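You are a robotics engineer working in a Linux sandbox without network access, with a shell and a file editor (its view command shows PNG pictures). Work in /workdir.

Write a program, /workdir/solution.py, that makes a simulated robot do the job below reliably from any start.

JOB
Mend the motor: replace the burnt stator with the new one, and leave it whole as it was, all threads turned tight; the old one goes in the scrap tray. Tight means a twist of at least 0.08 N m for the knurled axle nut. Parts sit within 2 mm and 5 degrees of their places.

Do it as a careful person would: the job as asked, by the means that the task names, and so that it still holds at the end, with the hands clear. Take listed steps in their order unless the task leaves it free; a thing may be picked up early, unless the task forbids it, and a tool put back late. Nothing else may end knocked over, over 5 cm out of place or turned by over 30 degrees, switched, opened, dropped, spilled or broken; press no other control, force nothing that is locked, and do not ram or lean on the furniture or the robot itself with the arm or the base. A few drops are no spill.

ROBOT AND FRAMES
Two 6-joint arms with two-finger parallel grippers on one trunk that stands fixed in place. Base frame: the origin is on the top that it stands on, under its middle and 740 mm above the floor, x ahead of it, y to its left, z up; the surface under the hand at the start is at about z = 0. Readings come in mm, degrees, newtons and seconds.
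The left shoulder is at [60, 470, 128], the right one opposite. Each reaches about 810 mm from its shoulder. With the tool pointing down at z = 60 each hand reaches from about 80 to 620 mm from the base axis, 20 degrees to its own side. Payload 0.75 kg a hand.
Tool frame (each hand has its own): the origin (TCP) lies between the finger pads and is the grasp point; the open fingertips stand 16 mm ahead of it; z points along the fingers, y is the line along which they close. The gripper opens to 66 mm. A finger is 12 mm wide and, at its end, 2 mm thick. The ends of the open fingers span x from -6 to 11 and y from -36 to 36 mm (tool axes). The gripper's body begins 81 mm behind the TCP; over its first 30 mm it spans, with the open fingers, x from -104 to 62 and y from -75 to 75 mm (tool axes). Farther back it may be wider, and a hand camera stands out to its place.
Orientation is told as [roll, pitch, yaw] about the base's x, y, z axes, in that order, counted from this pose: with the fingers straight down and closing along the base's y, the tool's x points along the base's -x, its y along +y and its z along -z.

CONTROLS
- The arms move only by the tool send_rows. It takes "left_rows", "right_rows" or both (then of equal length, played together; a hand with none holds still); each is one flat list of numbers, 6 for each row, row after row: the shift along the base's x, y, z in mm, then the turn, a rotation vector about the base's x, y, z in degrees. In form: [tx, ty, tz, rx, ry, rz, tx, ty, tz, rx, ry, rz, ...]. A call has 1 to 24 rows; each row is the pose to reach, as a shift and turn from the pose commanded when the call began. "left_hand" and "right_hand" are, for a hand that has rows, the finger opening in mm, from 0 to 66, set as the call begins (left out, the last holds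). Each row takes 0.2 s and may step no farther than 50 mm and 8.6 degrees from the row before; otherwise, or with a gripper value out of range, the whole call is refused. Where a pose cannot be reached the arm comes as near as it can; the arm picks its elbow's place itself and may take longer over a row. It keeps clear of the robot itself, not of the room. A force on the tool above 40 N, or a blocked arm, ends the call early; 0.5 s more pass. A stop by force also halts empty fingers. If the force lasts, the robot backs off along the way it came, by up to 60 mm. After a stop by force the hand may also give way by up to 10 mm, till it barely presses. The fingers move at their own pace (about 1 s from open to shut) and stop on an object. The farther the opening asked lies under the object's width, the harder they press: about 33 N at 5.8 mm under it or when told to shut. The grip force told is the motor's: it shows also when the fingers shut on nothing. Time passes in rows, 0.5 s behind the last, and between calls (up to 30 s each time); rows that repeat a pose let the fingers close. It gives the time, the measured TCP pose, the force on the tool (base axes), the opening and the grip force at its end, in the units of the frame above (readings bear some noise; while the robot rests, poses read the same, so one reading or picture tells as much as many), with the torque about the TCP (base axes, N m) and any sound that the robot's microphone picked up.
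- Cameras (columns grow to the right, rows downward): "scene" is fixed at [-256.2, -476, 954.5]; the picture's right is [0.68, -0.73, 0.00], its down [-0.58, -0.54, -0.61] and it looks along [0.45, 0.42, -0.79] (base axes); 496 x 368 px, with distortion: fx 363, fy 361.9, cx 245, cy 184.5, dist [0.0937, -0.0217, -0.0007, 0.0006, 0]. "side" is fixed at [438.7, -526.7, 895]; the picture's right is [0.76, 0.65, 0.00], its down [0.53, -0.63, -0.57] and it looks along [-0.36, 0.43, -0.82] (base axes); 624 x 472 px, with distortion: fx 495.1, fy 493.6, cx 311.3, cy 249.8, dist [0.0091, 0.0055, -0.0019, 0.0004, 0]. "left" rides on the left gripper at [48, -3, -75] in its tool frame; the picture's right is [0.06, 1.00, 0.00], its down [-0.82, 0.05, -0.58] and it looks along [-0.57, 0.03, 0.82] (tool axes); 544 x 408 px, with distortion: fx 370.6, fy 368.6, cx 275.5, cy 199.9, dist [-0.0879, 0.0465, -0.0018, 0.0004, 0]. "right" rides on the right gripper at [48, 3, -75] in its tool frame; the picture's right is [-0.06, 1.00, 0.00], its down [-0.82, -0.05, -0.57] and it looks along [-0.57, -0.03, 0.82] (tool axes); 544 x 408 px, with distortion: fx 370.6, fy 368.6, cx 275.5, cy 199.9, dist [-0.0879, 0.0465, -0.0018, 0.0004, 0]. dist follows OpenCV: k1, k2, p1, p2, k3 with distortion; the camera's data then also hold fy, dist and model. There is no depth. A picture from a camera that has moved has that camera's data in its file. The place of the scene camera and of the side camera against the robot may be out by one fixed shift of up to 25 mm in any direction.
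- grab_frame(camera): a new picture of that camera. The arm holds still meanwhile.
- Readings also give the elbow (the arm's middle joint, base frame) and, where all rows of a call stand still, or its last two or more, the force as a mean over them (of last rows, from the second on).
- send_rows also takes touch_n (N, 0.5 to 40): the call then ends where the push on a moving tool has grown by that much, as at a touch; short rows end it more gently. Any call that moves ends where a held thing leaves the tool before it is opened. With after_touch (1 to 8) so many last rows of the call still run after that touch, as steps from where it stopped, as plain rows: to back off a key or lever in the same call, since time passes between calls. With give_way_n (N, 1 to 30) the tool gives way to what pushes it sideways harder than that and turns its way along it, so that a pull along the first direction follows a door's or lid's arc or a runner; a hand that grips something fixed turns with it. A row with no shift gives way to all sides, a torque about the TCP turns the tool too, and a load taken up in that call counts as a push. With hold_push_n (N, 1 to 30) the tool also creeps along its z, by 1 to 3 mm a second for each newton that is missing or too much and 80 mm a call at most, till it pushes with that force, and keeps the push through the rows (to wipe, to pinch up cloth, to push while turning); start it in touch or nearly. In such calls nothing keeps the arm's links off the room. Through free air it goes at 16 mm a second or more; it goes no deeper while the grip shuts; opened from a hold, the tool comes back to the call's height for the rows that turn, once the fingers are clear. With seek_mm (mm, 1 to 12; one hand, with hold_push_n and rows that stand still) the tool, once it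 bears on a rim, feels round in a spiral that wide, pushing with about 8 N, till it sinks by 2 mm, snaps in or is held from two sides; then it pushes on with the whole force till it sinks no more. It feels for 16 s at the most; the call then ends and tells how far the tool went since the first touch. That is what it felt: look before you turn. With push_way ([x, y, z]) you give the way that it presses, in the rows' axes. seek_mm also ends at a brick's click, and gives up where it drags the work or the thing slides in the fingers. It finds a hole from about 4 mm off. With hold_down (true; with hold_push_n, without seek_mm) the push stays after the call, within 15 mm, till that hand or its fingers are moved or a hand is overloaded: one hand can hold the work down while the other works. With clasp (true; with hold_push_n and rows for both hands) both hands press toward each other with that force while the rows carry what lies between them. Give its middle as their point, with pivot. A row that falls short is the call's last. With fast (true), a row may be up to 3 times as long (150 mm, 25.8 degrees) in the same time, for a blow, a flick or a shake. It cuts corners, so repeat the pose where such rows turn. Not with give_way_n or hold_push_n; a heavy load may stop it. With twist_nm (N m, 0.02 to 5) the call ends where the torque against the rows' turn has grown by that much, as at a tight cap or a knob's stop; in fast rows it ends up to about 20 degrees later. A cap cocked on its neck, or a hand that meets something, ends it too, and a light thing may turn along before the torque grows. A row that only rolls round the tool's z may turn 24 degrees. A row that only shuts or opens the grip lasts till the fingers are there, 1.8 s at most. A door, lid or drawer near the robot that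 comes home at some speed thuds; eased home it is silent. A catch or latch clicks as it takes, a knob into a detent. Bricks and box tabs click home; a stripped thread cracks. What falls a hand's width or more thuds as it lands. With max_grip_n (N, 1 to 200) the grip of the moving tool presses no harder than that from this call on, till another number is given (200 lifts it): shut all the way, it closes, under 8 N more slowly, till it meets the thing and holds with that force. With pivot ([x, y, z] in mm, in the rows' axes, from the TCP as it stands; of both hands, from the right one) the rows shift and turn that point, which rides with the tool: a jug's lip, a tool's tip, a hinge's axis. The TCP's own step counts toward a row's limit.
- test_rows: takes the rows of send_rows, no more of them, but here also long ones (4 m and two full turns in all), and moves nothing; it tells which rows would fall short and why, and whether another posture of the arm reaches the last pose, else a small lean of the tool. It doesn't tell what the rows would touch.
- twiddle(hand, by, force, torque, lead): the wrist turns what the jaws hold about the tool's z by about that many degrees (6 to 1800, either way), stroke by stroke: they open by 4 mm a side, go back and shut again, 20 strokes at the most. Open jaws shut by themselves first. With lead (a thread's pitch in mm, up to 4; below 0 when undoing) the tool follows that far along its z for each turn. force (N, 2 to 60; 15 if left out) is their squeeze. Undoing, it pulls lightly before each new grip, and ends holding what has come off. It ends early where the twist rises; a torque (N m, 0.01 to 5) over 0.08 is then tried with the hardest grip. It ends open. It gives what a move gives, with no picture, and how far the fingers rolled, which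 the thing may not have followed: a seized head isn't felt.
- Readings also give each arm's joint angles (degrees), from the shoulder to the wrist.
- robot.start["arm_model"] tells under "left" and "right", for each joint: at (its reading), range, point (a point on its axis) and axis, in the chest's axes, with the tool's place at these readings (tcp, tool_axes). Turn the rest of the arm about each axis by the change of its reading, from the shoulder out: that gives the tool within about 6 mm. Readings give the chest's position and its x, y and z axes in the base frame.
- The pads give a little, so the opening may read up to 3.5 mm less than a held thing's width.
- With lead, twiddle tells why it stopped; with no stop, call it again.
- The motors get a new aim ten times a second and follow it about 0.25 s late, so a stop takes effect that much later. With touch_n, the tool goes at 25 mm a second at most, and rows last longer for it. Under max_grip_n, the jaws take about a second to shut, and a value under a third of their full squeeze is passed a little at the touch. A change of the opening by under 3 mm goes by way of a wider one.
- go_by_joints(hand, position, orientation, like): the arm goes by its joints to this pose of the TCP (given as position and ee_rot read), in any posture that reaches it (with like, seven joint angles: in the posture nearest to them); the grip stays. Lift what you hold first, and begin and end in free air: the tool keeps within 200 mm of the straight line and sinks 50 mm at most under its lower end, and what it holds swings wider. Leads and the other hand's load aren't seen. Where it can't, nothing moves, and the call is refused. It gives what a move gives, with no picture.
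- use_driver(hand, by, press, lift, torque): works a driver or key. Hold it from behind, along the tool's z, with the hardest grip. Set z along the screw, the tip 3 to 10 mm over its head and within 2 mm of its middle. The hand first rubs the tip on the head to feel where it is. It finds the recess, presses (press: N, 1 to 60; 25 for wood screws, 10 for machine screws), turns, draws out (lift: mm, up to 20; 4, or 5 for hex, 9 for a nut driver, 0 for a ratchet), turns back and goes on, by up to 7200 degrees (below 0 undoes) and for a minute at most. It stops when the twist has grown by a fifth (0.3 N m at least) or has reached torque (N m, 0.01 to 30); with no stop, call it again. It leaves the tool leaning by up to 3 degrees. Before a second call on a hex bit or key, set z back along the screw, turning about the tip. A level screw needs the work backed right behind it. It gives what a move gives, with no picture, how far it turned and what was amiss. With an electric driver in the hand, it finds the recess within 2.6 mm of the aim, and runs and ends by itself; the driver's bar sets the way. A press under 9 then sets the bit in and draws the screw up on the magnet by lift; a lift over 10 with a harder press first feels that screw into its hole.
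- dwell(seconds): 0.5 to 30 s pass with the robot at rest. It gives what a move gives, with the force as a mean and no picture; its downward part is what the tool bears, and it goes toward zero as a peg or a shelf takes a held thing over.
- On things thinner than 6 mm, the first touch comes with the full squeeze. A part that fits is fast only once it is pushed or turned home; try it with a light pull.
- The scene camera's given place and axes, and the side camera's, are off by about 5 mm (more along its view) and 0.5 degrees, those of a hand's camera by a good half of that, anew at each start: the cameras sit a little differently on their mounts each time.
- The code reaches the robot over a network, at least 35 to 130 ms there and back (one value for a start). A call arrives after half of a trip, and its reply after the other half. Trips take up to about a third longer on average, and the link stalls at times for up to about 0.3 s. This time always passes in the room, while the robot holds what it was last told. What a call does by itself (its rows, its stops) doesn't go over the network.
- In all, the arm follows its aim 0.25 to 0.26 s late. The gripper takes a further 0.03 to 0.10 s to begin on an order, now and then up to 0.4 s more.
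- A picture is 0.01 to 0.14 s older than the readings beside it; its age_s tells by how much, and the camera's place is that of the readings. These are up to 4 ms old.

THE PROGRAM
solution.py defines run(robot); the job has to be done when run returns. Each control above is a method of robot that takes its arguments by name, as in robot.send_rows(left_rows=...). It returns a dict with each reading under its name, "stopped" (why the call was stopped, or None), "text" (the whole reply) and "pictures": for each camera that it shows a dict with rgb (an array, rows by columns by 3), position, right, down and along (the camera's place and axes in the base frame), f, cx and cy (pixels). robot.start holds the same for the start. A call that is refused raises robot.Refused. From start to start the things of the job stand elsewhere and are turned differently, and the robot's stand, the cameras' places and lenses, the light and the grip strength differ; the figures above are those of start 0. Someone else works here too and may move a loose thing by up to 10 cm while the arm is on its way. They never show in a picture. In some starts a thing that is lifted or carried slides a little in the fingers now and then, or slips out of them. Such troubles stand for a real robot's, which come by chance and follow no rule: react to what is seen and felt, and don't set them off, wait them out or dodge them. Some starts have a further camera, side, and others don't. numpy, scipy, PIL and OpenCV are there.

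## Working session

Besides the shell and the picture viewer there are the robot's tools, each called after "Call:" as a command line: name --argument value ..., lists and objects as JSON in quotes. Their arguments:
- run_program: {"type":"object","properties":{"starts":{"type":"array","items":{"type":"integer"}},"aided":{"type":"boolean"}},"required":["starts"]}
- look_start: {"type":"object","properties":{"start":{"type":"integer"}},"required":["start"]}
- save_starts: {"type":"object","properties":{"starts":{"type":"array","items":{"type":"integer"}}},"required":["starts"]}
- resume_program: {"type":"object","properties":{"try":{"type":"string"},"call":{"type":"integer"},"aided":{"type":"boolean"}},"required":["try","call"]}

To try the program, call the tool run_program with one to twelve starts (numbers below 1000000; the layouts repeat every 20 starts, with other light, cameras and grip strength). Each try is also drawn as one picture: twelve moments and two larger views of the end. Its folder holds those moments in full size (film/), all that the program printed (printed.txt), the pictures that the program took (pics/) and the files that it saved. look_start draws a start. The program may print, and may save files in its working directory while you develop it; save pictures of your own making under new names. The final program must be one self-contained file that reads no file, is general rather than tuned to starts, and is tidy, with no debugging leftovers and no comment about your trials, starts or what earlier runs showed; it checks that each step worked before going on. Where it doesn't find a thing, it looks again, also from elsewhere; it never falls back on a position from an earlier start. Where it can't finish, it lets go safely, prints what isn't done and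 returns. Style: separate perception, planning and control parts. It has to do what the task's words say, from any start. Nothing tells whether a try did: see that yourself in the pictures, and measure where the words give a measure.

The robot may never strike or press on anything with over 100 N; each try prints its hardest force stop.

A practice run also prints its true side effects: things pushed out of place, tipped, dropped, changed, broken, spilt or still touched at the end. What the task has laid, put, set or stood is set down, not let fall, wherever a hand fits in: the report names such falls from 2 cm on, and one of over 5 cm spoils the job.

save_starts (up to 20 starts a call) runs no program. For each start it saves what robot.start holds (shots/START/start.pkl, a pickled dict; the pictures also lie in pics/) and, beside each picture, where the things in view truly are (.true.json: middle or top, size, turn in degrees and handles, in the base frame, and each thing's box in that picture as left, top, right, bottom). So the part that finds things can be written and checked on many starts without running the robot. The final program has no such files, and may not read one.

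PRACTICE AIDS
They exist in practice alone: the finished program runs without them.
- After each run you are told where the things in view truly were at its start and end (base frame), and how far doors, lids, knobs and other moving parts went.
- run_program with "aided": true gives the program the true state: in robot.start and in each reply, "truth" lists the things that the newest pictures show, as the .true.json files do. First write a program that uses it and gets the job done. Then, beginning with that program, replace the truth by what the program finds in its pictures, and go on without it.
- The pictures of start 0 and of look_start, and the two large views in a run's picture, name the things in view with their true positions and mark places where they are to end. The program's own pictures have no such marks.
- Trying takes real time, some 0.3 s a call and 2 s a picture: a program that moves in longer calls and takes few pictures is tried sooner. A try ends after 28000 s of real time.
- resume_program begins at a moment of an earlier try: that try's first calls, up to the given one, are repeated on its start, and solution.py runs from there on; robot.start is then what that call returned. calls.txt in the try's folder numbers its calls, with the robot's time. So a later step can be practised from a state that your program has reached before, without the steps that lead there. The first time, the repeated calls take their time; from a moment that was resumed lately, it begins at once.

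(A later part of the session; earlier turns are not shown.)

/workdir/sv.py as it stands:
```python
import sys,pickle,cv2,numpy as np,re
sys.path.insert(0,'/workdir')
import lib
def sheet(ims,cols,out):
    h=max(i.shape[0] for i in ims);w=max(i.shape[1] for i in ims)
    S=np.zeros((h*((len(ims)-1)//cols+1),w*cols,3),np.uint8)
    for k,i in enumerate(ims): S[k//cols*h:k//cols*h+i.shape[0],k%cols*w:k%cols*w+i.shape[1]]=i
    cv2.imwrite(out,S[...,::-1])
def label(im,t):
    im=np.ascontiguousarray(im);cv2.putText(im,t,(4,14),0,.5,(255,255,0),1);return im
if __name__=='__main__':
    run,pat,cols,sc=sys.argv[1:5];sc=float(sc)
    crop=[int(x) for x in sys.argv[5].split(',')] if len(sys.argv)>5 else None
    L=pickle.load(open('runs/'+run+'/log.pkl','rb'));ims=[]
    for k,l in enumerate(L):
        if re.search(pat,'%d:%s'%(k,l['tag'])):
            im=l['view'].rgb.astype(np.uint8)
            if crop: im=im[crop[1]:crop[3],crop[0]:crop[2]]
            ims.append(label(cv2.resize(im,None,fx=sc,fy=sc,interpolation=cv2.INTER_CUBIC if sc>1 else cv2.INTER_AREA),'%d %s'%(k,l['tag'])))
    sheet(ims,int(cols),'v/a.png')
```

```bash
cd /workdir; cat src/f_arm.py; cat wrap.py
```

```text
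# =============================================================================
# Control: one arm
# =============================================================================

class Arm:
    """Moves the tool to true poses, making up for the joints' friction and sag.

    A joint follows its command only once that lies at the edge of a dead band.
    aim is the command as joint angles, and slack is where in the band each one lies.
    drags holds the upward forces that the friction alone has shown on the way down.
    """

    BAND = np.array([0.3, 2.05, 1.0, 0.15, 0.45, 0.25])
    BIAS = np.array([-0.2, 0.7, -0.45, 0.1, -0.6, 0.0])
    WEIGHT = np.array([0.0, -1.1, 0.5, 0.0, 0.0, 0.0]) / 300

    def __init__(self, robot, side):
        self.robot, self.side = robot, side
        start = robot.start
        chest = Pose(start["chest position"], np.array(start["chest axes"], float).T)
        self.chain = Chain(start["arm_model"][side], chest)
        self.shoulder = self.chain.points[0] * [1, 1, 0]
        self.calibration = Calibration(self.chain)
        self.gain = gain_of(start["pictures"][side])
        self.take(start)
        self.calibration.mount = self.reading.inverse() @ View(start["pictures"][side]).pose
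        # The hand starts pointing down, with a command that leans against its sag.
        command = Pose(self.reading.p, tool_axes(*-np.array(start[side + "_ee_rot"])))
        self.aim = self.chain.inverse(command, self.q)
        self.slack, self.moves_since_stop = np.zeros(6), 0
        self.drags = [5.0]

    def take(self, reply):
        """Take in the readings of a reply."""
        side = self.side
        self.reading = Pose(reply[side + "_position"], tool_axes(*reply[side + "_ee_rot"]))
        coarse = np.array(reply[side + "_joint angles"], float)[Chain.JOINTS]
        fine = self.chain.inverse(self.reading, coarse)
        self.q = coarse if fine is None or np.abs(fine - coarse).max() > 2 else fine
        self.opening = reply[side + "_grip_width"]
        self.force = np.array(reply[side + "_force"], float)
        self.twist = reply[side + "_torque"][2]
        self.stopped = reply.get("stopped")

    @property
    def tool(self):
        return self.calibration.tool(self.q)

    @property
    def tip(self):
        return self.tool.apply(TIP)

    def joints_for(self, goal, near):
        q = self.chain.inverse(goal, near, self.calibration.tool)
        if q is None or np.any(q < self.chain.range[:, 0] + 1) or np.any(q > self.chain.range[:, 1] - 1):
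            raise Trouble("a pose is out of reach")
        return q

    def within_reach(self, goal):
        """The pose, drawn in toward the shoulder if the arm does not reach that far at its height."""
        away = (goal.p - self.shoulder) * [1, 1, 0]
        limit = 590 - 0.26 * goal.p[2] - 0.0006 * goal.p[2] ** 2
        return goal.moved(-unit(away) * max(np.linalg.norm(away) - limit, 0))

    def sag(self, q):
        """How far the middle of each dead band lies from the joint's angle."""
        return self.BIAS - self.WEIGHT * np.degrees(self.chain.solve(q)[1][2])

    def aims_for(self, path, relax):
        """The commands that take the joints along a path, in steps that the robot allows."""
        slack, last, aims = self.slack, self.q, [self.aim]
        for q in path:
            moving = np.abs(q - last) > 0.02
            slack = np.where(moving, np.sign(q - last) * self.BAND / 2, slack * (1 - relax))
            last = np.where(moving, q, last)
            before, aim = aims[-1], q + slack + self.sag(q)
            step = self.chain.forward(before).step_to(self.chain.forward(aim))
            only_rolls = np.abs(aim - before)[:5].max() < 0.01
            count = int(max(np.linalg.norm(step[:3]) / 46, np.linalg.norm(step[3:]) / (23 if only_rolls else 8))) + 1
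            aims += [before + (aim - before) * (k + 1) / count for k in range(count)]
        return aims[1:]

    def play(self, path, opening=None, relax=0.0, touching=False, **options):
        """Take the joints through the angles in path. False if the move was stopped.

        A stop leaves the command in doubt. Shortfalls in free air tell where it truly is.
        """
        aims = self.aims_for(path, relax)
        if opening is not None:
            options[self.side + "_hand"] = float(opening)
        for k in range(0, len(aims), 24):
            command = self.chain.forward(self.aim)
            rows = [command.step_to(self.chain.forward(aim)) for aim in aims[k:k + 24]]
            options[self.side + "_rows"] = [float(x) for x in np.ravel(rows)]
            self.take(self.robot.send_rows(**options))
            self.aim = aims[k:k + 24][-1]
            if self.stopped:
                self.aim, self.moves_since_stop = self.q + 0.8 * self.sag(self.q), 0
                break
        if not (touching or self.stopped):
            self.moves_since_stop += 1
            self.aim = self.aim - np.clip(path[-1] - self.q, -1, 1) * max(0.12, 1 / (self.moves_since_stop + 1.5))
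        self.slack = np.clip(self.aim - self.q - self.sag(self.q), -self.BAND / 2, self.BAND / 2)
        return not self.stopped

    def move(self, goal, stride=20.0, **options):
        """Go straight toward a pose, stride mm a row. False if the move was stopped."""
        start = self.tool
        swing = wrap(bearing_of(goal.p - self.shoulder) - bearing_of(start.p - self.shoulder))
        spin = self.q[5] + swing - wrap(self.q[5] + swing - (goal.yaw - start.yaw))
        rest = start.moved(spin=UP * spin).step_to(goal)
        count = int(max(np.linalg.norm(rest[:3]) / stride, (abs(spin) + np.linalg.norm(rest[3:])) / 6.5)) + 1
        path = [self.q]
        for share in np.arange(1, count + 1) / count:
            path.append(self.joints_for(start.moved(spin=UP * spin * share).nudged(rest * share), path[-1]))
        return self.play(path[1:], **options)

    def creep(self, goal, tolerance, **options):
        """One short move toward a pose, by the fewest joints that will do, sparing the heavy ones."""
        error = self.tool.step_to(goal) / tolerance
        J = self.chain.solve(self.q)[1] / tolerance[:, None]
        best = np.inf, None
        for choice in range(1, 64):
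            free = np.array([choice >> i & 1 for i in range(6)], bool)
            step = np.zeros(6)
            step[free] = np.linalg.lstsq(J[:, free], error, rcond=None)[0]
            reversal = free & (step * self.slack < 0)
            cost = (np.sum((error - J @ step) ** 2) + free @ [0.05, 0.4, 0.3, 0.05, 0.05, 0.02]
                    + reversal @ [0.02, 1.0, 0.2, 0.02, 0.02, 0.0])
            if cost < best[0]:
                best = cost, step
        return self.play([self.q + best[1]], **options)

    def settle(self, goal, across=0.7, along=2.0, lean=1.0, tries=6):
        """Creep up to a pose in free air until it is within the tolerances."""
        tolerance = np.array([across, across, along, lean, lean, 2 * lean])
        if np.abs(self.tool.step_to(goal)).max() > 8:
            self.move(goal, stride=8)
        for _ in range(tries):
            error = self.tool.step_to(goal)
            if np.all(np.abs(error) <= tolerance) or (self.bears and error[2] < 0):
                break
            self.creep(goal, tolerance, relax=0.6)

    @property
    def bears(self):
        """Whether something pushes the tool up harder than the joints' friction does."""
        return self.force[2] > np.median(self.drags) + 6.5

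    def glide(self, goal):
        """Come down through free air to just over a pose, in ever shorter moves."""
        for height in (14, 6):
            if self.tool.p[2] - goal.p[2] > height + 2.5:
                self.move(goal.moved(UP * height), stride=4 + height)
                self.drags.append(np.clip(self.force[2], 4, 15))

    def lower(self, goal, beyond=0.0):
        """Lower the tool in small steps to beyond mm under the goal, or until it bears on something.

        Returns how far above the goal it came to rest.
        """
        tolerance = np.array([0.7, 0.7, 0.8, 1.2, 1.2, 2.0])
        rest, owed = self.tool.p[2] - goal.p[2], 0.0
        for _ in range(int(rest + beyond) + 6):
            if rest < 1 - beyond:
                break
            going = self.creep(goal.moved(UP * (max(rest - 3, -beyond) - owed)), tolerance, touching=True)
            before, rest = rest, self.tool.p[2] - goal.p[2]
            owed = owed + 2.5 if before - rest < 1 else 0.0
            if not going or self.bears or owed > 8:
                self.ease()
                break
        return rest

    def ease(self, share=0.5):
        """Stop pushing or pulling, and stay."""
        self.play([self.q], relax=share, touching=True)

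    def rise(self, height, stride=6.0):
        """Go straight up till the fingertips are at this height."""
        climb = height - self.tip[2]
        return climb < 1 or self.move(self.tool.moved(UP * climb), stride, touching=True)

    def grip(self, opening):
        """Set the fingers, and wait until they are there."""
        rows = 4 + int(abs(opening - self.opening) / 14)
        self.play([self.q] * rows, opening, relax=0.3, touching=True)

    def roll(self, angle):
        """Turn the hand about its own axis; a positive angle is clockwise from above."""
        count = int(abs(angle) / 21) + 1
        return self.play([self.q + np.eye(6)[5] * angle * (k + 1) / count for k in range(count)], touching=True)

    def look(self):
        """A picture of the hand's camera."""
        picture = self.robot.grab_frame(camera=self.side)["pictures"][self.side]
        view = View(picture, self.gain, self.q, self.opening)
        self.calibration.place(view)
        return view
"""dev wrapper: logs calls, pictures and truth"""
import sys; sys.path.insert(0,'/workdir')
import re,pickle,numpy as np,lib,traceback,time,copy
from lib import *
np.set_printoptions(linewidth=200,suppress=True,precision=1)
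KEY={'new':STATOR,'purple':BELL,'long':PROPELLER,'red':BEARING,'knurl':NUT,'burnt':BURNT}
class Rec:
    def __init__(s,robot):
        s.robot=robot;s.start=robot.start;s.Refused=robot.Refused;s.log=[];s.job=None;s.n=0;s.t=robot.start['time_s'];s.truth=None;s.views=[];s.axle=None;s.out=open('steps.txt','w',buffering=1)
    def stack(s):
        return '/'.join(f.name for f in traceback.extract_stack() if f.filename.endswith('lib.py') and f.name not in('run','carry_out','play','remove','install','__init__','persist','fasten'))
    def __getattr__(s,name):
        def f(**k):
            r=getattr(s.robot,name)(**k);s.n+=1;s.t=r.get('time_s',s.t)
            if r.get('truth') is not None and name=='grab_frame': s.truth=r['truth']
            extra=r['text'].split('1.0]]')[-1].strip().replace('\n',' | ') if name!='grab_frame' else ''
            j=s.job;held=j.held.name[:6] if j and j.held else ''
            extra=re.sub(r'stops so far: \d+, the hardest at \d+ N','',extra).strip(' |')
            if r.get('stopped') or (extra and name!='grab_frame' and 'truth' not in extra[:12]):
                m='  ! %d %.0f %s %s %s'%(s.n,s.t,s.stack(),held,extra[:110]);print(m);s.out.write(m+'\n')
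            s.log.append(dict(n=s.n,name=name,where=s.stack(),held=held,reply={a:b for a,b in r.items() if a not in('pictures','truth')},args=k,
               tip=(j.calibration.tool(j.arm.chain.inverse(Pose(r['right_position'],tool_axes(*r['right_ee_rot'])),np.array(r['right_joint angles'])[Chain.JOINTS])).apply(TIP) if j and name=='send_rows' else None),stand=j.stand.p if j else None))
            return r
        return f
def tp(rec,part):
    for t in rec.truth or []:
        if 'centre' in t and KEY.get(t['name'].split()[0].replace('knurled','knurl')) is part: return t
def hook(rec):
    oi=Job.__init__
    def init(s,r): oi(s,r);rec.job=s
    Job.__init__=init
    ol=Arm.look
    def look(s):
        v=ol(s);j=rec.job
        rec.views.append(dict(n=rec.n,tag='%d %s'%(rec.n,rec.stack()),view=v,truth=rec.truth,held=j.held and j.held.name,hold0=j.hold,job=j))
        return v
    Arm.look=look
    oc=Cell.look
    def clook(s,landmark=None):
        v=oc(s,landmark);L=rec.views[-1];L.update(hold=s.hold if s.held else None,tool=s.arm.tool,stand=s.stand,state=s.calibration.state.copy(),eye=s.calibration.eye(),loose={k.name:p for k,p in s.loose.items()})
        for t in rec.truth or []:
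            if t['name'][:5] in('purpl','knurl','burnt') and 'centre' in t and t['centre'][2]>60 and rec.axle is None: rec.axle=np.array(t['centre'])*[1,1,0]
        if s.held and tp(rec,s.held) and rec.axle is not None:
            t=tp(rec,s.held);P=s.arm.tool@s.hold;L['err']=P.apply(UP*s.held.height/2)-(s.stand.p-rec.axle)-t['centre'];L['tilt']=(P.lean,t['tilt'])
        return v
    Cell.look=clook
    for cls,name in((Cell,'survey'),(Cell,'search'),(Handler,'recover'),(Handler,'take_off'),(Handler,'pick_up'),(Handler,'park'),(Handler,'scrap'),(Handler,'put_on'),(Job,'unscrew'),(Job,'screw_on'),(Arm,'lower')):
        def mk(f,name):
            def g(s,*a,**k):
                r=f(s,*a,**k);j=rec.job
                msg='%s %s n%d t%.0f'%(name,a[0].name if a and isinstance(a[0],Part) else '',rec.n,rec.t)
                if name=='lower': msg='   lower rest %.1f off %s F %s'%(r,s.tool.step_to(a[0])[:2],s.force)
                elif j.held: L=rec.views[-1];msg+=' hold %s lean %.1f err %s tilt %s w %.1f'%(j.hold.p,j.hold.lean,L.get('err'),np.array(L.get('tilt',0)),j.arm.opening)
                rec.out.write(msg+'\n')
                if name!='lower': rec.states[rec.n]=snapshot(j)
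                return r
            return g
        setattr(cls,name,mk(getattr(cls,name),name))
    rec.states={}
def snapshot(j):
    a=j.arm;keep=a.robot,j.robot;a.robot=j.robot=None
    class P(pickle.Pickler):
        def persistent_id(s,o): return o.name if isinstance(o,Part) else None
    import io;b=io.BytesIO();P(b).dump(j);a.robot,j.robot=keep;return b.getvalue()
def restore(b):
    import io
    class U(pickle.Unpickler):
        def persistent_load(s,n): return {p.name:p for p in KEY.values()}[n]
    return U(io.BytesIO(b)).load()
def main(robot,body=None):
    rec=Rec(robot);hook(rec);t0=time.process_time()
    try:
        (body or lib.run)(rec)
        rec.job.arm.look()
        for t in rec.truth or []:
            if t['name'].startswith('knurl'): print('nut',[x for x in rec.views[0]['truth'] if x['name'].startswith('knurl')][:1] and {k:v for k,v in t.items() if k in('centre','yaw','turn','tilt')})
    finally:
        for L in rec.views:
            L.pop('job',None);L['view'].rgb=np.clip(L['view'].rgb,0,255).astype(np.uint8)
        pickle.dump(rec.views,open('log.pkl','wb'));pickle.dump(rec.log,open('calls.pkl','wb'));pickle.dump(rec.states,open('states.pkl','wb'))
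        print('END n%d t%.0f pics %d cpu %.0f'%(rec.n,rec.t,len(rec.views),time.process_time()-t0))
def resume(rec,run,n):
    j=restore(pickle.load(open('/workdir/runs/%s/states.pkl'%run,'rb'))[n]);j.robot=j.arm.robot=rec;rec.job=j;rec.n=n;return j
```

Call:
run_program --starts '[100,101,102,103,104,105,106,107,108,109,110,111]'

```text
start 100: the program ran to its end; ended at 747 s after 590 calls; force stops 0; side effects: none; picture: runs/032_start100/film.png
truly, at the start (base frame, mm): new stator middle [68.0, -278.0, 10.0], turned 81.0 degrees; purple motor bell middle [108.0, -20.0, 80.0], turned -90.0 degrees; long white propeller middle [108.0, -20.0, 98.0], turned -90.0 degrees; red thrust bearing middle [108.0, -20.0, 107.0], turned -90.0 degrees; knurled axle nut middle [108.0, -20.0, 124.0], turned -90.0 degrees; scrap tray top [199.0, -360.0, 4.0], turned -73.0 degrees; scrap tray middle [199.0, -360.0, 12.0], turned -73.0 degrees; duct tape middle [483.0, 410.0, 24.0], turned -60.0 degrees; ruler middle [513.0, -430.0, 2.0], turned -84.0 degrees; leaflet middle [403.0, -42.0, 133.0], turned -93.0 degrees
truly, at the end (base frame, mm): new stator middle [108.0, -20.0, 76.0], turned 80.0 degrees; purple motor bell middle [108.0, -20.0, 80.0], turned -90.0 degrees; long white propeller middle [108.0, -20.0, 98.0], turned -90.0 degrees; red thrust bearing middle [108.0, -20.0, 107.0], turned -90.0 degrees; knurled axle nut middle [108.0, -20.0, 124.0], turned -16.0 degrees; burnt stator middle [197.0, -362.0, 14.0], turned -135.0 degrees; scrap tray top [199.0, -360.0, 4.0], turned -73.0 degrees; leaflet middle [403.0, -42.0, 133.0], turned -93.0 degrees; duct tape middle [483.0, 410.0, 24.0], turned -60.0 degrees; scrap tray middle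 [199.0, -360.0, 12.0], turned -73.0 degrees
twist on the axle nut: 0.02 N m
twist on the axle nut: 0.16 N m

start 101: the program ran to its end; ended at 747 s after 600 calls; force stops 0; side effects: none; picture: runs/032_start101/film.png
truly, at the start (base frame, mm): new stator middle [75.0, -188.0, 10.0], turned 140.0 degrees; purple motor bell middle [108.0, -20.0, 80.0], turned -90.0 degrees; long white propeller middle [108.0, -20.0, 98.0], turned -90.0 degrees; red thrust bearing middle [108.0, -20.0, 107.0], turned -90.0 degrees; knurled axle nut middle [108.0, -20.0, 124.0], turned -90.0 degrees; scrap tray top [169.0, -174.0, 4.0], turned 94.0 degrees; duct tape middle [483.0, 410.0, 24.0], turned -60.0 degrees; scrap tray middle [169.0, -174.0, 12.0], turned 94.0 degrees; ruler middle [513.0, -430.0, 2.0], turned -84.0 degrees; leaflet middle [408.0, -33.0, 133.0], turned -96.0 degrees
truly, at the end (base frame, mm): new stator middle [108.0, -20.0, 76.0], turned 125.0 degrees; purple motor bell middle [108.0, -20.0, 80.0], turned -105.0 degrees; long white propeller middle [108.0, -20.0, 98.0], turned -90.0 degrees; red thrust bearing middle [108.0, -20.0, 107.0], turned -90.0 degrees; knurled axle nut middle [108.0, -20.0, 124.0], turned -16.0 degrees; burnt stator middle [169.0, -174.0, 14.0], turned -135.0 degrees; scrap tray top [169.0, -173.0, 4.0], turned 94.0 degrees; scrap tray middle [169.0, -173.0, 12.0], turned 94.0 degrees; duct tape middle [483.0, 410.0, 24.0], turned -60.0 degrees; leaflet middle [408.0, -33.0, 133.0], turned -96.0 degrees
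twist on the axle nut: 0.01 N m
twist on the axle nut: 0.00 N m
twist on the axle nut: 0.02 N m
twist on the axle nut: 0.11 N m

start 102: the program ran to its end; ended at 774 s after 584 calls; force stops 0; side effects: none; picture: runs/032_start102/film.png
truly, at the start (base frame, mm): new stator middle [201.0, -100.0, 10.0], turned -170.0 degrees; purple motor bell middle [108.0, 30.0, 80.0], turned -90.0 degrees; long white propeller middle [108.0, 30.0, 98.0], turned -90.0 degrees; red thrust bearing middle [108.0, 30.0, 107.0], turned -90.0 degrees; knurled axle nut middle [108.0, 30.0, 124.0], turned -90.0 degrees; scrap tray top [65.0, -165.0, 4.0], turned -121.0 degrees; duct tape middle [483.0, 460.0, 24.0], turned -60.0 degrees; scrap tray middle [65.0, -165.0, 12.0], turned -121.0 degrees; leaflet middle [384.0, 96.0, 133.0], turned -80.0 degrees; ruler middle [513.0, -380.0, 2.0], turned -84.0 degrees
truly, at the end (base frame, mm): new stator middle [108.0, 30.0, 76.0], turned -156.0 degrees; purple motor bell middle [108.0, 30.0, 80.0], turned -90.0 degrees; long white propeller middle [108.0, 30.0, 98.0], turned -90.0 degrees; red thrust bearing middle [108.0, 30.0, 107.0], turned -90.0 degrees; knurled axle nut middle [108.0, 30.0, 124.0], turned -21.0 degrees; burnt stator middle [64.0, -166.0, 14.0], turned 180.0 degrees; scrap tray top [65.0, -165.0, 4.0], turned -121.0 degrees; scrap tray middle [65.0, -165.0, 12.0], turned -121.0 degrees; leaflet middle [384.0, 96.0, 133.0], turned -80.0 degrees; duct tape middle [483.0, 460.0, 24.0], turned -60.0 degrees
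twist on the axle nut: 0.00 N m
twist on the axle nut: 0.14 N m

start 103: the program ran to its end; ended at 756 s after 601 calls; force stops 0; side effects: none; picture: runs/032_start103/film.png
truly, at the start (base frame, mm): new stator middle [138.0, -145.0, 10.0], turned 45.0 degrees; purple motor bell middle [158.0, 30.0, 80.0], turned -90.0 degrees; long white propeller middle [158.0, 30.0, 98.0], turned -90.0 degrees; red thrust bearing middle [158.0, 30.0, 107.0], turned -90.0 degrees; knurled axle nut middle [158.0, 30.0, 124.0], turned -90.0 degrees; scrap tray top [247.0, -308.0, 4.0], turned -56.0 degrees; duct tape middle [533.0, 460.0, 24.0], turned -60.0 degrees; scrap tray middle [247.0, -308.0, 12.0], turned -56.0 degrees; ruler middle [563.0, -380.0, 2.0], turned -84.0 degrees
truly, at the end (base frame, mm): new stator middle [158.0, 30.0, 76.0], turned 15.0 degrees; purple motor bell middle [158.0, 30.0, 80.0], turned -90.0 degrees; long white propeller middle [158.0, 30.0, 98.0], turned -90.0 degrees; red thrust bearing middle [158.0, 30.0, 107.0], turned -90.0 degrees; knurled axle nut middle [158.0, 30.0, 124.0], turned -15.0 degrees; burnt stator middle [247.0, -312.0, 14.0], turned -105.0 degrees; scrap tray top [247.0, -308.0, 4.0], turned -56.0 degrees; duct tape middle [533.0, 460.0, 24.0], turned -60.0 degrees; leaflet middle [390.0, 65.0, 133.0], turned -97.0 degrees; scrap tray middle [247.0, -308.0, 12.0], turned -56.0 degrees
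twist on the axle nut: 0.02 N m
twist on the axle nut: 0.11 N m

start 104: the program ran to its end; ended at 569 s after 440 calls; force stops 1, the hardest at 42 N; side effects: none; picture: runs/032_start104/film.png
truly, at the start (base frame, mm): new stator middle [197.0, -103.0, 10.0], turned 152.0 degrees; purple motor bell middle [158.0, 30.0, 80.0], turned -90.0 degrees; long white propeller middle [158.0, 30.0, 98.0], turned -90.0 degrees; red thrust bearing middle [158.0, 30.0, 107.0], turned -90.0 degrees; knurled axle nut middle [158.0, 30.0, 124.0], turned -90.0 degrees; burnt stator middle [158.0, 30.0, 76.0], turned -90.0 degrees; scrap tray top [179.0, -254.0, 4.0], turned -80.0 degrees; scrap tray middle [179.0, -254.0, 12.0], turned -80.0 degrees; duct tape middle [533.0, 460.0, 24.0], turned -60.0 degrees; ruler middle [563.0, -380.0, 2.0], turned -84.0 degrees
truly, at the end (base frame, mm): new stator middle [158.0, 30.0, 76.0], turned -133.0 degrees; purple motor bell middle [30.0, -83.0, 13.0], turned -122.0 degrees; long white propeller middle [294.0, -271.0, 5.0], turned -92.0 degrees; red thrust bearing middle [65.0, -201.0, 4.0], turned -75.0 degrees; knurled axle nut middle [74.0, -263.0, 12.0], turned -165.0 degrees; burnt stator middle [179.0, -251.0, 14.0], turned -135.0 degrees; scrap tray top [179.0, -254.0, 4.0], turned -80.0 degrees; scrap tray middle [179.0, -254.0, 12.0], turned -80.0 degrees; duct tape middle [533.0, 460.0, 24.0], turned -60.0 degrees; ruler middle [563.0, -380.0, 2.0], turned -84.0 degrees
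the propeller is not in the fingers; looking for it
the bell is not in the fingers; looking for it
stopped: the bell was not made out
not done: put the motor together; tighten the axle nut

start 105: the program ran to its end; ended at 755 s after 621 calls; force stops 0; side effects: none; picture: runs/032_start105/film.png
truly, at the start (base frame, mm): new stator middle [40.0, -192.0, 10.0], turned -11.0 degrees; purple motor bell middle [158.0, 30.0, 80.0], turned -90.0 degrees; long white propeller middle [158.0, 30.0, 98.0], turned -90.0 degrees; red thrust bearing middle [158.0, 30.0, 107.0], turned -90.0 degrees; knurled axle nut middle [158.0, 30.0, 124.0], turned -90.0 degrees; scrap tray top [188.0, -180.0, 4.0], turned -15.0 degrees; duct tape middle [533.0, 460.0, 24.0], turned -60.0 degrees; scrap tray middle [188.0, -180.0, 12.0], turned -15.0 degrees; ruler middle [563.0, -380.0, 2.0], turned -84.0 degrees
truly, at the end (base frame, mm): new stator middle [158.0, 30.0, 76.0], turned -6.0 degrees; purple motor bell middle [158.0, 30.0, 80.0], turned -89.0 degrees; long white propeller middle [158.0, 30.0, 98.0], turned -90.0 degrees; red thrust bearing middle [158.0, 30.0, 107.0], turned -106.0 degrees; knurled axle nut middle [158.0, 30.0, 124.0], turned -21.0 degrees; burnt stator middle [189.0, -179.0, 14.0], turned -90.0 degrees; scrap tray top [188.0, -180.0, 4.0], turned -15.0 degrees; scrap tray middle [188.0, -180.0, 12.0], turned -15.0 degrees; duct tape middle [533.0, 460.0, 24.0], turned -60.0 degrees; leaflet middle [474.0, 34.0, 133.0], turned -83.0 degrees
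the axle nut is not in the fingers; looking for it
the new stator is not in the fingers; looking for it
the bell is not in the fingers; looking for it
twist on the axle nut: 0.12 N m

start 106: the program ran to its end; ended at 709 s after 577 calls; force stops 0; side effects: none; picture: runs/032_start106/film.png
truly, at the start (base frame, mm): new stator middle [171.0, -188.0, 10.0], turned 124.0 degrees; purple motor bell middle [158.0, -20.0, 80.0], turned -90.0 degrees; long white propeller middle [158.0, -20.0, 98.0], turned -90.0 degrees; red thrust bearing middle [158.0, -20.0, 107.0], turned -90.0 degrees; knurled axle nut middle [158.0, -20.0, 124.0], turned -90.0 degrees; scrap tray top [183.0, -320.0, 4.0], turned -92.0 degrees; scrap tray middle [183.0, -320.0, 12.0], turned -92.0 degrees; duct tape middle [533.0, 410.0, 24.0], turned -60.0 degrees; leaflet middle [395.0, -4.0, 133.0], turned -87.0 degrees; ruler middle [563.0, -430.0, 2.0], turned -84.0 degrees
truly, at the end (base frame, mm): new stator middle [158.0, -20.0, 76.0], turned 109.0 degrees; purple motor bell middle [158.0, -20.0, 80.0], turned -90.0 degrees; long white propeller middle [158.0, -20.0, 98.0], turned -90.0 degrees; red thrust bearing middle [158.0, -19.0, 107.0], turned -90.0 degrees; knurled axle nut middle [158.0, -20.0, 124.0], turned -13.0 degrees; burnt stator middle [182.0, -318.0, 14.0], turned -135.0 degrees; scrap tray top [183.0, -320.0, 4.0], turned -92.0 degrees; leaflet middle [395.0, -4.0, 133.0], turned -87.0 degrees; scrap tray middle [183.0, -320.0, 12.0], turned -92.0 degrees; duct tape middle [533.0, 410.0, 24.0], turned -60.0 degrees
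twist on the axle nut: 0.17 N m

start 107: the program ran to its end; ended at 734 s after 565 calls; force stops 0; side effects: none; picture: runs/032_start107/film.png
truly, at the start (base frame, mm): new stator middle [173.0, -133.0, 10.0], turned -32.0 degrees; purple motor bell middle [158.0, -20.0, 80.0], turned -90.0 degrees; long white propeller middle [158.0, -20.0, 98.0], turned -90.0 degrees; red thrust bearing middle [158.0, -20.0, 107.0], turned -90.0 degrees; knurled axle nut middle [158.0, -20.0, 124.0], turned -90.0 degrees; scrap tray top [145.0, -246.0, 4.0], turned -44.0 degrees; duct tape middle [533.0, 410.0, 24.0], turned -60.0 degrees; scrap tray middle [145.0, -246.0, 12.0], turned -44.0 degrees
truly, at the end (base frame, mm): new stator middle [158.0, -20.0, 76.0], turned 103.0 degrees; purple motor bell middle [158.0, -20.0, 80.0], turned -90.0 degrees; long white propeller middle [158.0, -20.0, 98.0], turned -90.0 degrees; red thrust bearing middle [158.0, -20.0, 107.0], turned -90.0 degrees; knurled axle nut middle [158.0, -20.0, 124.0], turned -14.0 degrees; burnt stator middle [144.0, -249.0, 14.0], turned -90.0 degrees; scrap tray top [146.0, -246.0, 4.0], turned -44.0 degrees; scrap tray middle [146.0, -246.0, 12.0], turned -44.0 degrees; leaflet middle [385.0, -28.0, 133.0], turned -83.0 degrees; duct tape middle [533.0, 410.0, 24.0], turned -60.0 degrees
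twist on the axle nut: 0.14 N m

start 108: the program ran to its end; ended at 763 s after 573 calls; force stops 0; side effects: none; picture: runs/032_start108/film.png
truly, at the start (base frame, mm): new stator middle [127.0, -93.0, 10.0], turned -7.0 degrees; purple motor bell middle [158.0, 30.0, 80.0], turned -90.0 degrees; long white propeller middle [158.0, 30.0, 98.0], turned -90.0 degrees; red thrust bearing middle [158.0, 30.0, 107.0], turned -90.0 degrees; knurled axle nut middle [158.0, 30.0, 124.0], turned -90.0 degrees; scrap tray top [144.0, -330.0, 4.0], turned -68.0 degrees; duct tape middle [533.0, 460.0, 24.0], turned -60.0 degrees; scrap tray middle [144.0, -330.0, 12.0], turned -68.0 degrees; ruler middle [563.0, -380.0, 2.0], turned -84.0 degrees
truly, at the end (base frame, mm): new stator middle [158.0, 30.0, 76.0], turned 131.0 degrees; purple motor bell middle [158.0, 30.0, 80.0], turned -93.0 degrees; long white propeller middle [158.0, 30.0, 98.0], turned -90.0 degrees; red thrust bearing middle [158.0, 30.0, 107.0], turned -90.0 degrees; knurled axle nut middle [158.0, 30.0, 124.0], turned -14.0 degrees; burnt stator middle [142.0, -334.0, 14.0], turned -120.0 degrees; scrap tray top [144.0, -330.0, 4.0], turned -68.0 degrees; leaflet middle [388.0, 44.0, 133.0], turned -103.0 degrees; scrap tray middle [144.0, -330.0, 12.0], turned -68.0 degrees; duct tape middle [533.0, 460.0, 24.0], turned -60.0 degrees
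twist on the axle nut: 0.02 N m
twist on the axle nut: 0.15 N m

start 109: the program ran to its end; ended at 739 s after 601 calls; force stops 0; side effects: none; picture: runs/032_start109/film.png
truly, at the start (base frame, mm): new stator middle [219.0, -99.0, 10.0], turned 89.0 degrees; purple motor bell middle [158.0, 30.0, 80.0], turned -90.0 degrees; long white propeller middle [158.0, 30.0, 98.0], turned -90.0 degrees; red thrust bearing middle [158.0, 30.0, 107.0], turned -90.0 degrees; knurled axle nut middle [158.0, 30.0, 124.0], turned -90.0 degrees; scrap tray top [132.0, -189.0, 4.0], turned -177.0 degrees; leaflet middle [377.0, -69.0, 133.0], turned -81.0 degrees; duct tape middle [533.0, 460.0, 24.0], turned -60.0 degrees; scrap tray middle [132.0, -189.0, 12.0], turned -177.0 degrees; ruler middle [563.0, -380.0, 2.0], turned -84.0 degrees
truly, at the end (base frame, mm): new stator middle [158.0, 30.0, 76.0], turned -1.0 degrees; purple motor bell middle [158.0, 30.0, 80.0], turned -90.0 degrees; long white propeller middle [158.0, 30.0, 98.0], turned -90.0 degrees; red thrust bearing middle [158.0, 30.0, 107.0], turned -91.0 degrees; knurled axle nut middle [158.0, 30.0, 124.0], turned -79.0 degrees; burnt stator middle [130.0, -186.0, 14.0], turned -90.0 degrees; scrap tray top [132.0, -189.0, 4.0], turned -177.0 degrees; leaflet middle [377.0, -69.0, 133.0], turned -81.0 degrees; scrap tray middle [132.0, -189.0, 12.0], turned -177.0 degrees; duct tape middle [533.0, 460.0, 24.0], turned -60.0 degrees
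twist on the axle nut: 0.12 N m

start 110: the program ran to its end; ended at 720 s after 583 calls; force stops 0; side effects: none; picture: runs/032_start110/film.png
truly, at the start (base frame, mm): new stator middle [277.0, 12.0, 10.0], turned 103.0 degrees; purple motor bell middle [158.0, 30.0, 80.0], turned -90.0 degrees; long white propeller middle [158.0, 30.0, 98.0], turned -90.0 degrees; red thrust bearing middle [158.0, 30.0, 107.0], turned -90.0 degrees; knurled axle nut middle [158.0, 30.0, 124.0], turned -90.0 degrees; scrap tray top [195.0, -175.0, 4.0], turned -98.0 degrees; leaflet middle [430.0, 83.0, 133.0], turned -91.0 degrees; scrap tray middle [195.0, -175.0, 12.0], turned -98.0 degrees; ruler middle [563.0, -380.0, 2.0], turned -84.0 degrees
truly, at the end (base frame, mm): new stator middle [158.0, 30.0, 76.0], turned 103.0 degrees; purple motor bell middle [158.0, 30.0, 80.0], turned -90.0 degrees; long white propeller middle [158.0, 30.0, 98.0], turned -90.0 degrees; red thrust bearing middle [158.0, 30.0, 107.0], turned -90.0 degrees; knurled axle nut middle [158.0, 30.0, 124.0], turned -25.0 degrees; burnt stator middle [194.0, -176.0, 14.0], turned -60.0 degrees; scrap tray top [195.0, -175.0, 4.0], turned -98.0 degrees; scrap tray middle [195.0, -175.0, 12.0], turned -98.0 degrees; leaflet middle [430.0, 83.0, 133.0], turned -91.0 degrees; duct tape middle [533.0, 460.0, 24.0], turned -60.0 degrees
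twist on the axle nut: 0.18 N m

start 111: the program ran to its end; ended at 682 s after 562 calls; force stops 0; side effects: none; picture: runs/032_start111/film.png
truly, at the start (base frame, mm): new stator middle [195.0, -160.0, 10.0], turned -29.0 degrees; purple motor bell middle [108.0, -20.0, 80.0], turned -90.0 degrees; long white propeller middle [108.0, -20.0, 98.0], turned -90.0 degrees; red thrust bearing middle [108.0, -20.0, 107.0], turned -90.0 degrees; knurled axle nut middle [108.0, -20.0, 124.0], turned -90.0 degrees; burnt stator middle [108.0, -20.0, 76.0], turned -90.0 degrees; scrap tray top [73.0, -202.0, 4.0], turned 26.0 degrees; duct tape middle [483.0, 410.0, 24.0], turned -60.0 degrees; ruler middle [513.0, -430.0, 2.0], turned -84.0 degrees
truly, at the end (base frame, mm): new stator middle [108.0, -20.0, 76.0], turned -14.0 degrees; purple motor bell middle [108.0, -20.0, 80.0], turned -90.0 degrees; long white propeller middle [108.0, -20.0, 98.0], turned -90.0 degrees; red thrust bearing middle [108.0, -20.0, 107.0], turned -104.0 degrees; knurled axle nut middle [108.0, -20.0, 124.0], turned -13.0 degrees; burnt stator middle [73.0, -203.0, 14.0], turned -90.0 degrees; scrap tray top [73.0, -202.0, 4.0], turned 26.0 degrees; scrap tray middle [73.0, -202.0, 12.0], turned 26.0 degrees; duct tape middle [483.0, 410.0, 24.0], turned -60.0 degrees; leaflet middle [416.0, -23.0, 133.0], turned -82.0 degrees
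twist on the axle nut: 0.16 N m
```

```bash
cd /workdir; ls runs/032_start104; ls runs/032_start104/pics | wc -l; ls runs/032_start104/pics | tail -50 | head -50; cat pv.py; head -5 runs/032_start104/calls.txt; grep -n -i "stop" runs/032_start104/calls.txt | head
```

```text
calls.txt
film
film.png
pics
printed.txt
solution.py
160
375_right.json
375_right.png
384_right.json
384_right.png
390_right.json
390_right.png
395_right.json
395_right.png
399_right.json
399_right.png
403_right.json
403_right.png
407_right.json
407_right.png
411_right.json
411_right.png
415_right.json
415_right.png
419_right.json
419_right.png
423_right.json
423_right.png
427_right.json
427_right.png
433_right.json
433_right.png
437_right.json
437_right.png
441_right.json
441_right.png
446_right.json
446_right.png
452_right.json
452_right.png
455_right.json
455_right.png
458_right.json
458_right.png
462_right.json
462_right.png
466_right.json
466_right.png
472_right.json
472_right.png
477_right.json
477_right.png
481_right.json
481_right.png
485_right.json
485_right.png
import sys,glob,cv2,numpy as np,os
from sv import sheet,label
run=glob.glob('runs/'+sys.argv[1]+'*')[0];a,b=int(sys.argv[2]),int(sys.argv[3]);cols=int(sys.argv[4]);sc=float(sys.argv[5])
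crop=[int(x) for x in sys.argv[6].split(',')] if len(sys.argv)>6 else None
fs=sorted(glob.glob(run+'/pics/*_right.png'),key=lambda f:int(os.path.basename(f).split('_')[0]))
ims=[]
for f in fs:
    n=int(os.path.basename(f).split('_')[0])
    if a<=n<=b:
        im=cv2.imread(f)[...,::-1]
        if crop: im=im[crop[1]:crop[3],crop[0]:crop[2]]
        ims.append(label(cv2.resize(im,None,fx=sc,fy=sc,interpolation=cv2.INTER_CUBIC if sc>1 else cv2.INTER_AREA),str(n)))
sheet(ims,cols,'v/a.png')
1 1.4 s send_rows
2 4.6 s send_rows
3 5.4 s send_rows
4 5.5 s grab_frame
5 7.5 s send_rows
```

View /workdir/runs/032_start104/film.png

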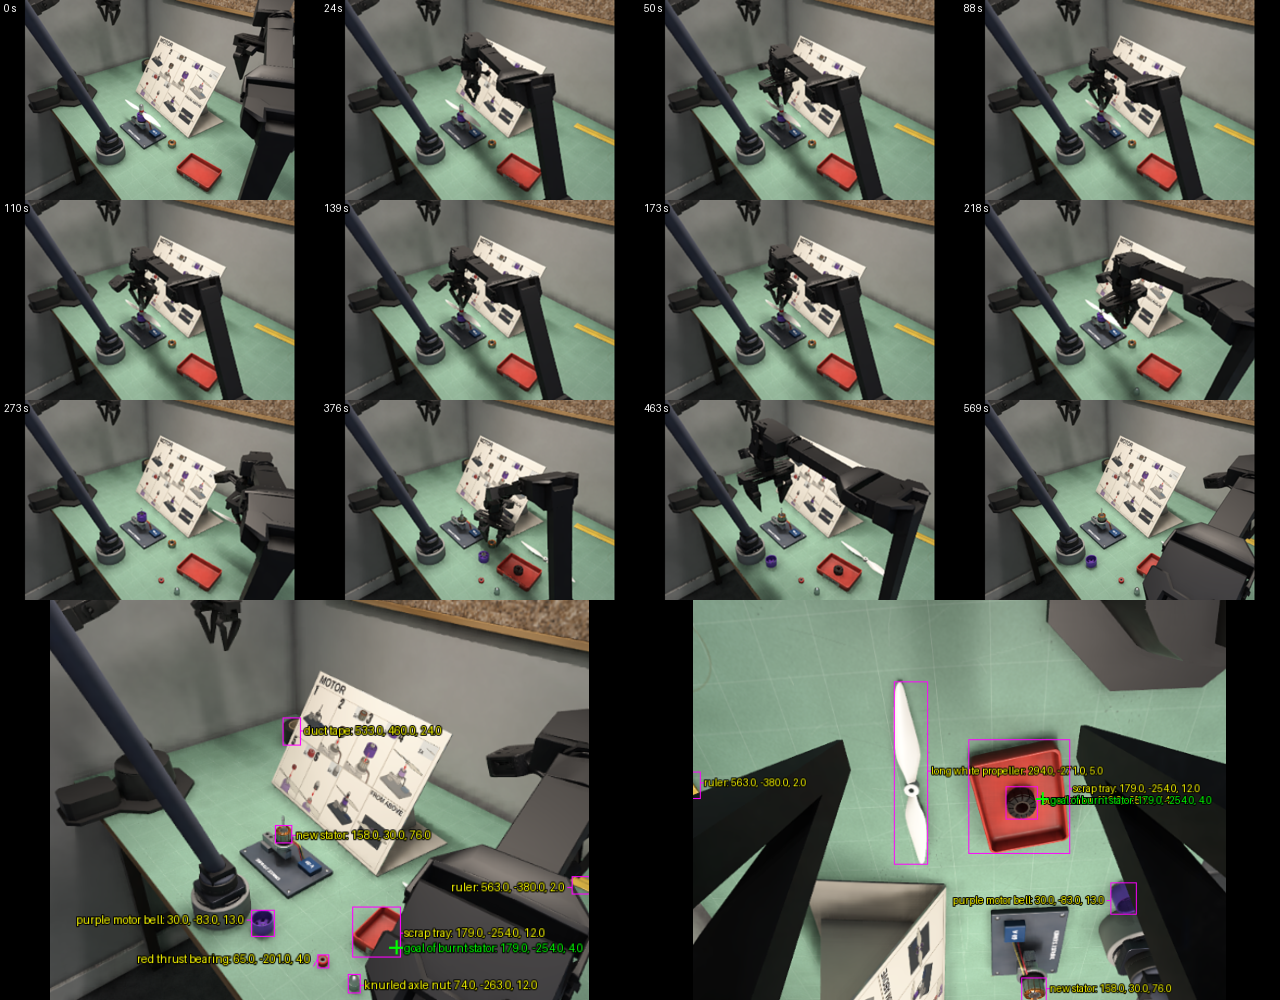

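```bash
cd /workdir; ls runs/032_start104/pics | grep png | tr '\n' ' '; python3 pv.py 032_start104 395 470 5 0.55
```

```text
000_left.png 000_right.png 000_scene.png 000_side.png 005_right.png 008_right.png 012_right.png 015_right.png 019_right.png 022_right.png 026_right.png 031_right.png 033_right.png 038_right.png 043_right.png 046_right.png 152_right.png 157_right.png 159_right.png 170_right.png 176_right.png 178_right.png 183_right.png 189_right.png 191_right.png 201_right.png 207_right.png 209_right.png 219_right.png 222_right.png 224_right.png 236_right.png 241_right.png 244_right.png 258_right.png 263_right.png 265_right.png 275_right.png 279_right.png 281_right.png 293_right.png 298_right.png 300_right.png 309_right.png 313_right.png 316_right.png 331_right.png 333_right.png 335_right.png 343_right.png 347_right.png 349_right.png 366_right.png 371_right.png 373_right.png 375_right.png 384_right.png 390_right.png 395_right.png 399_right.png 403_right.png 407_right.png 411_right.png 415_right.png 419_right.png 423_right.png 427_right.png 433_right.png 437_right.png 441_right.png 446_right.png 452_right.png 455_right.png 458_right.png 462_right.png 466_right.png 472_right.png 477_right.png 481_right.png 485_right.png 
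```

View /workdir/v/a.png

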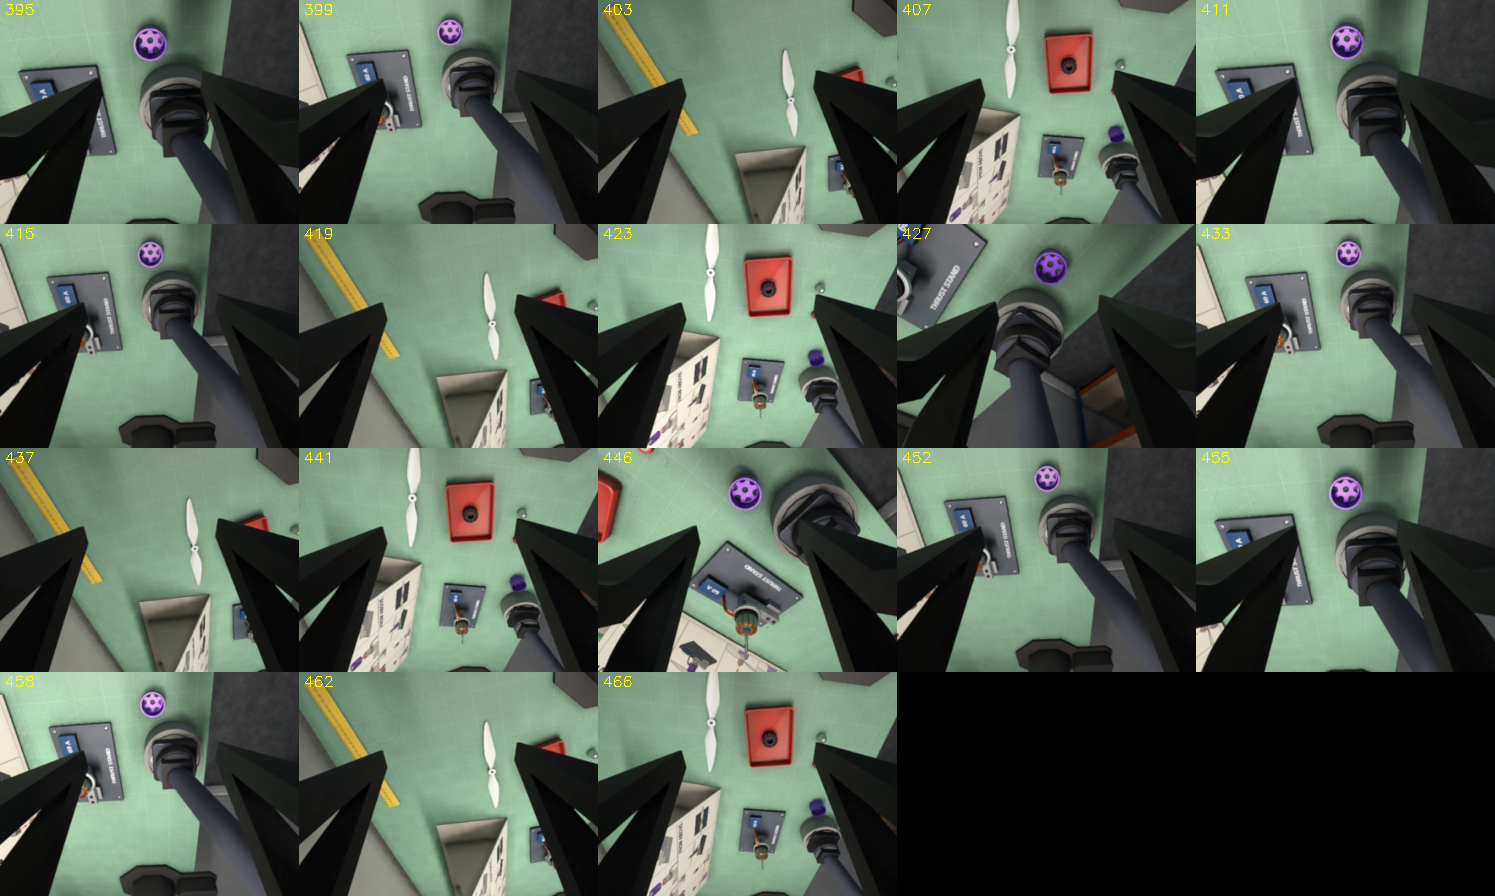

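```bash
cd /workdir; python3 pv.py 032_start104 340 395 4 0.7; sed -n 365,395p runs/032_start104/calls.txt | tr '\n' ';'
```

```text
365 456.5 s send_rows;366 457.5 s send_rows;367 459.1 s send_rows;368 459.2 s grab_frame;369 461.4 s send_rows;370 463.0 s send_rows;371 463.0 s grab_frame;372 465.2 s send_rows;373 469.3 s send_rows;374 470.1 s send_rows;375 470.2 s grab_frame;376 472.2 s send_rows;377 474.1 s send_rows;378 474.9 s send_rows;379 475.0 s grab_frame;380 478.9 s send_rows;381 479.7 s send_rows;382 481.2 s send_rows;383 481.3 s grab_frame;384 483.3 s send_rows;385 485.9 s send_rows;386 488.1 s send_rows;387 489.0 s send_rows;388 489.0 s grab_frame;389 493.0 s send_rows;390 495.4 s send_rows;391 496.2 s send_rows;392 496.3 s grab_frame;393 498.4 s send_rows;394 500.2 s send_rows;395 501.0 s send_rows;
```

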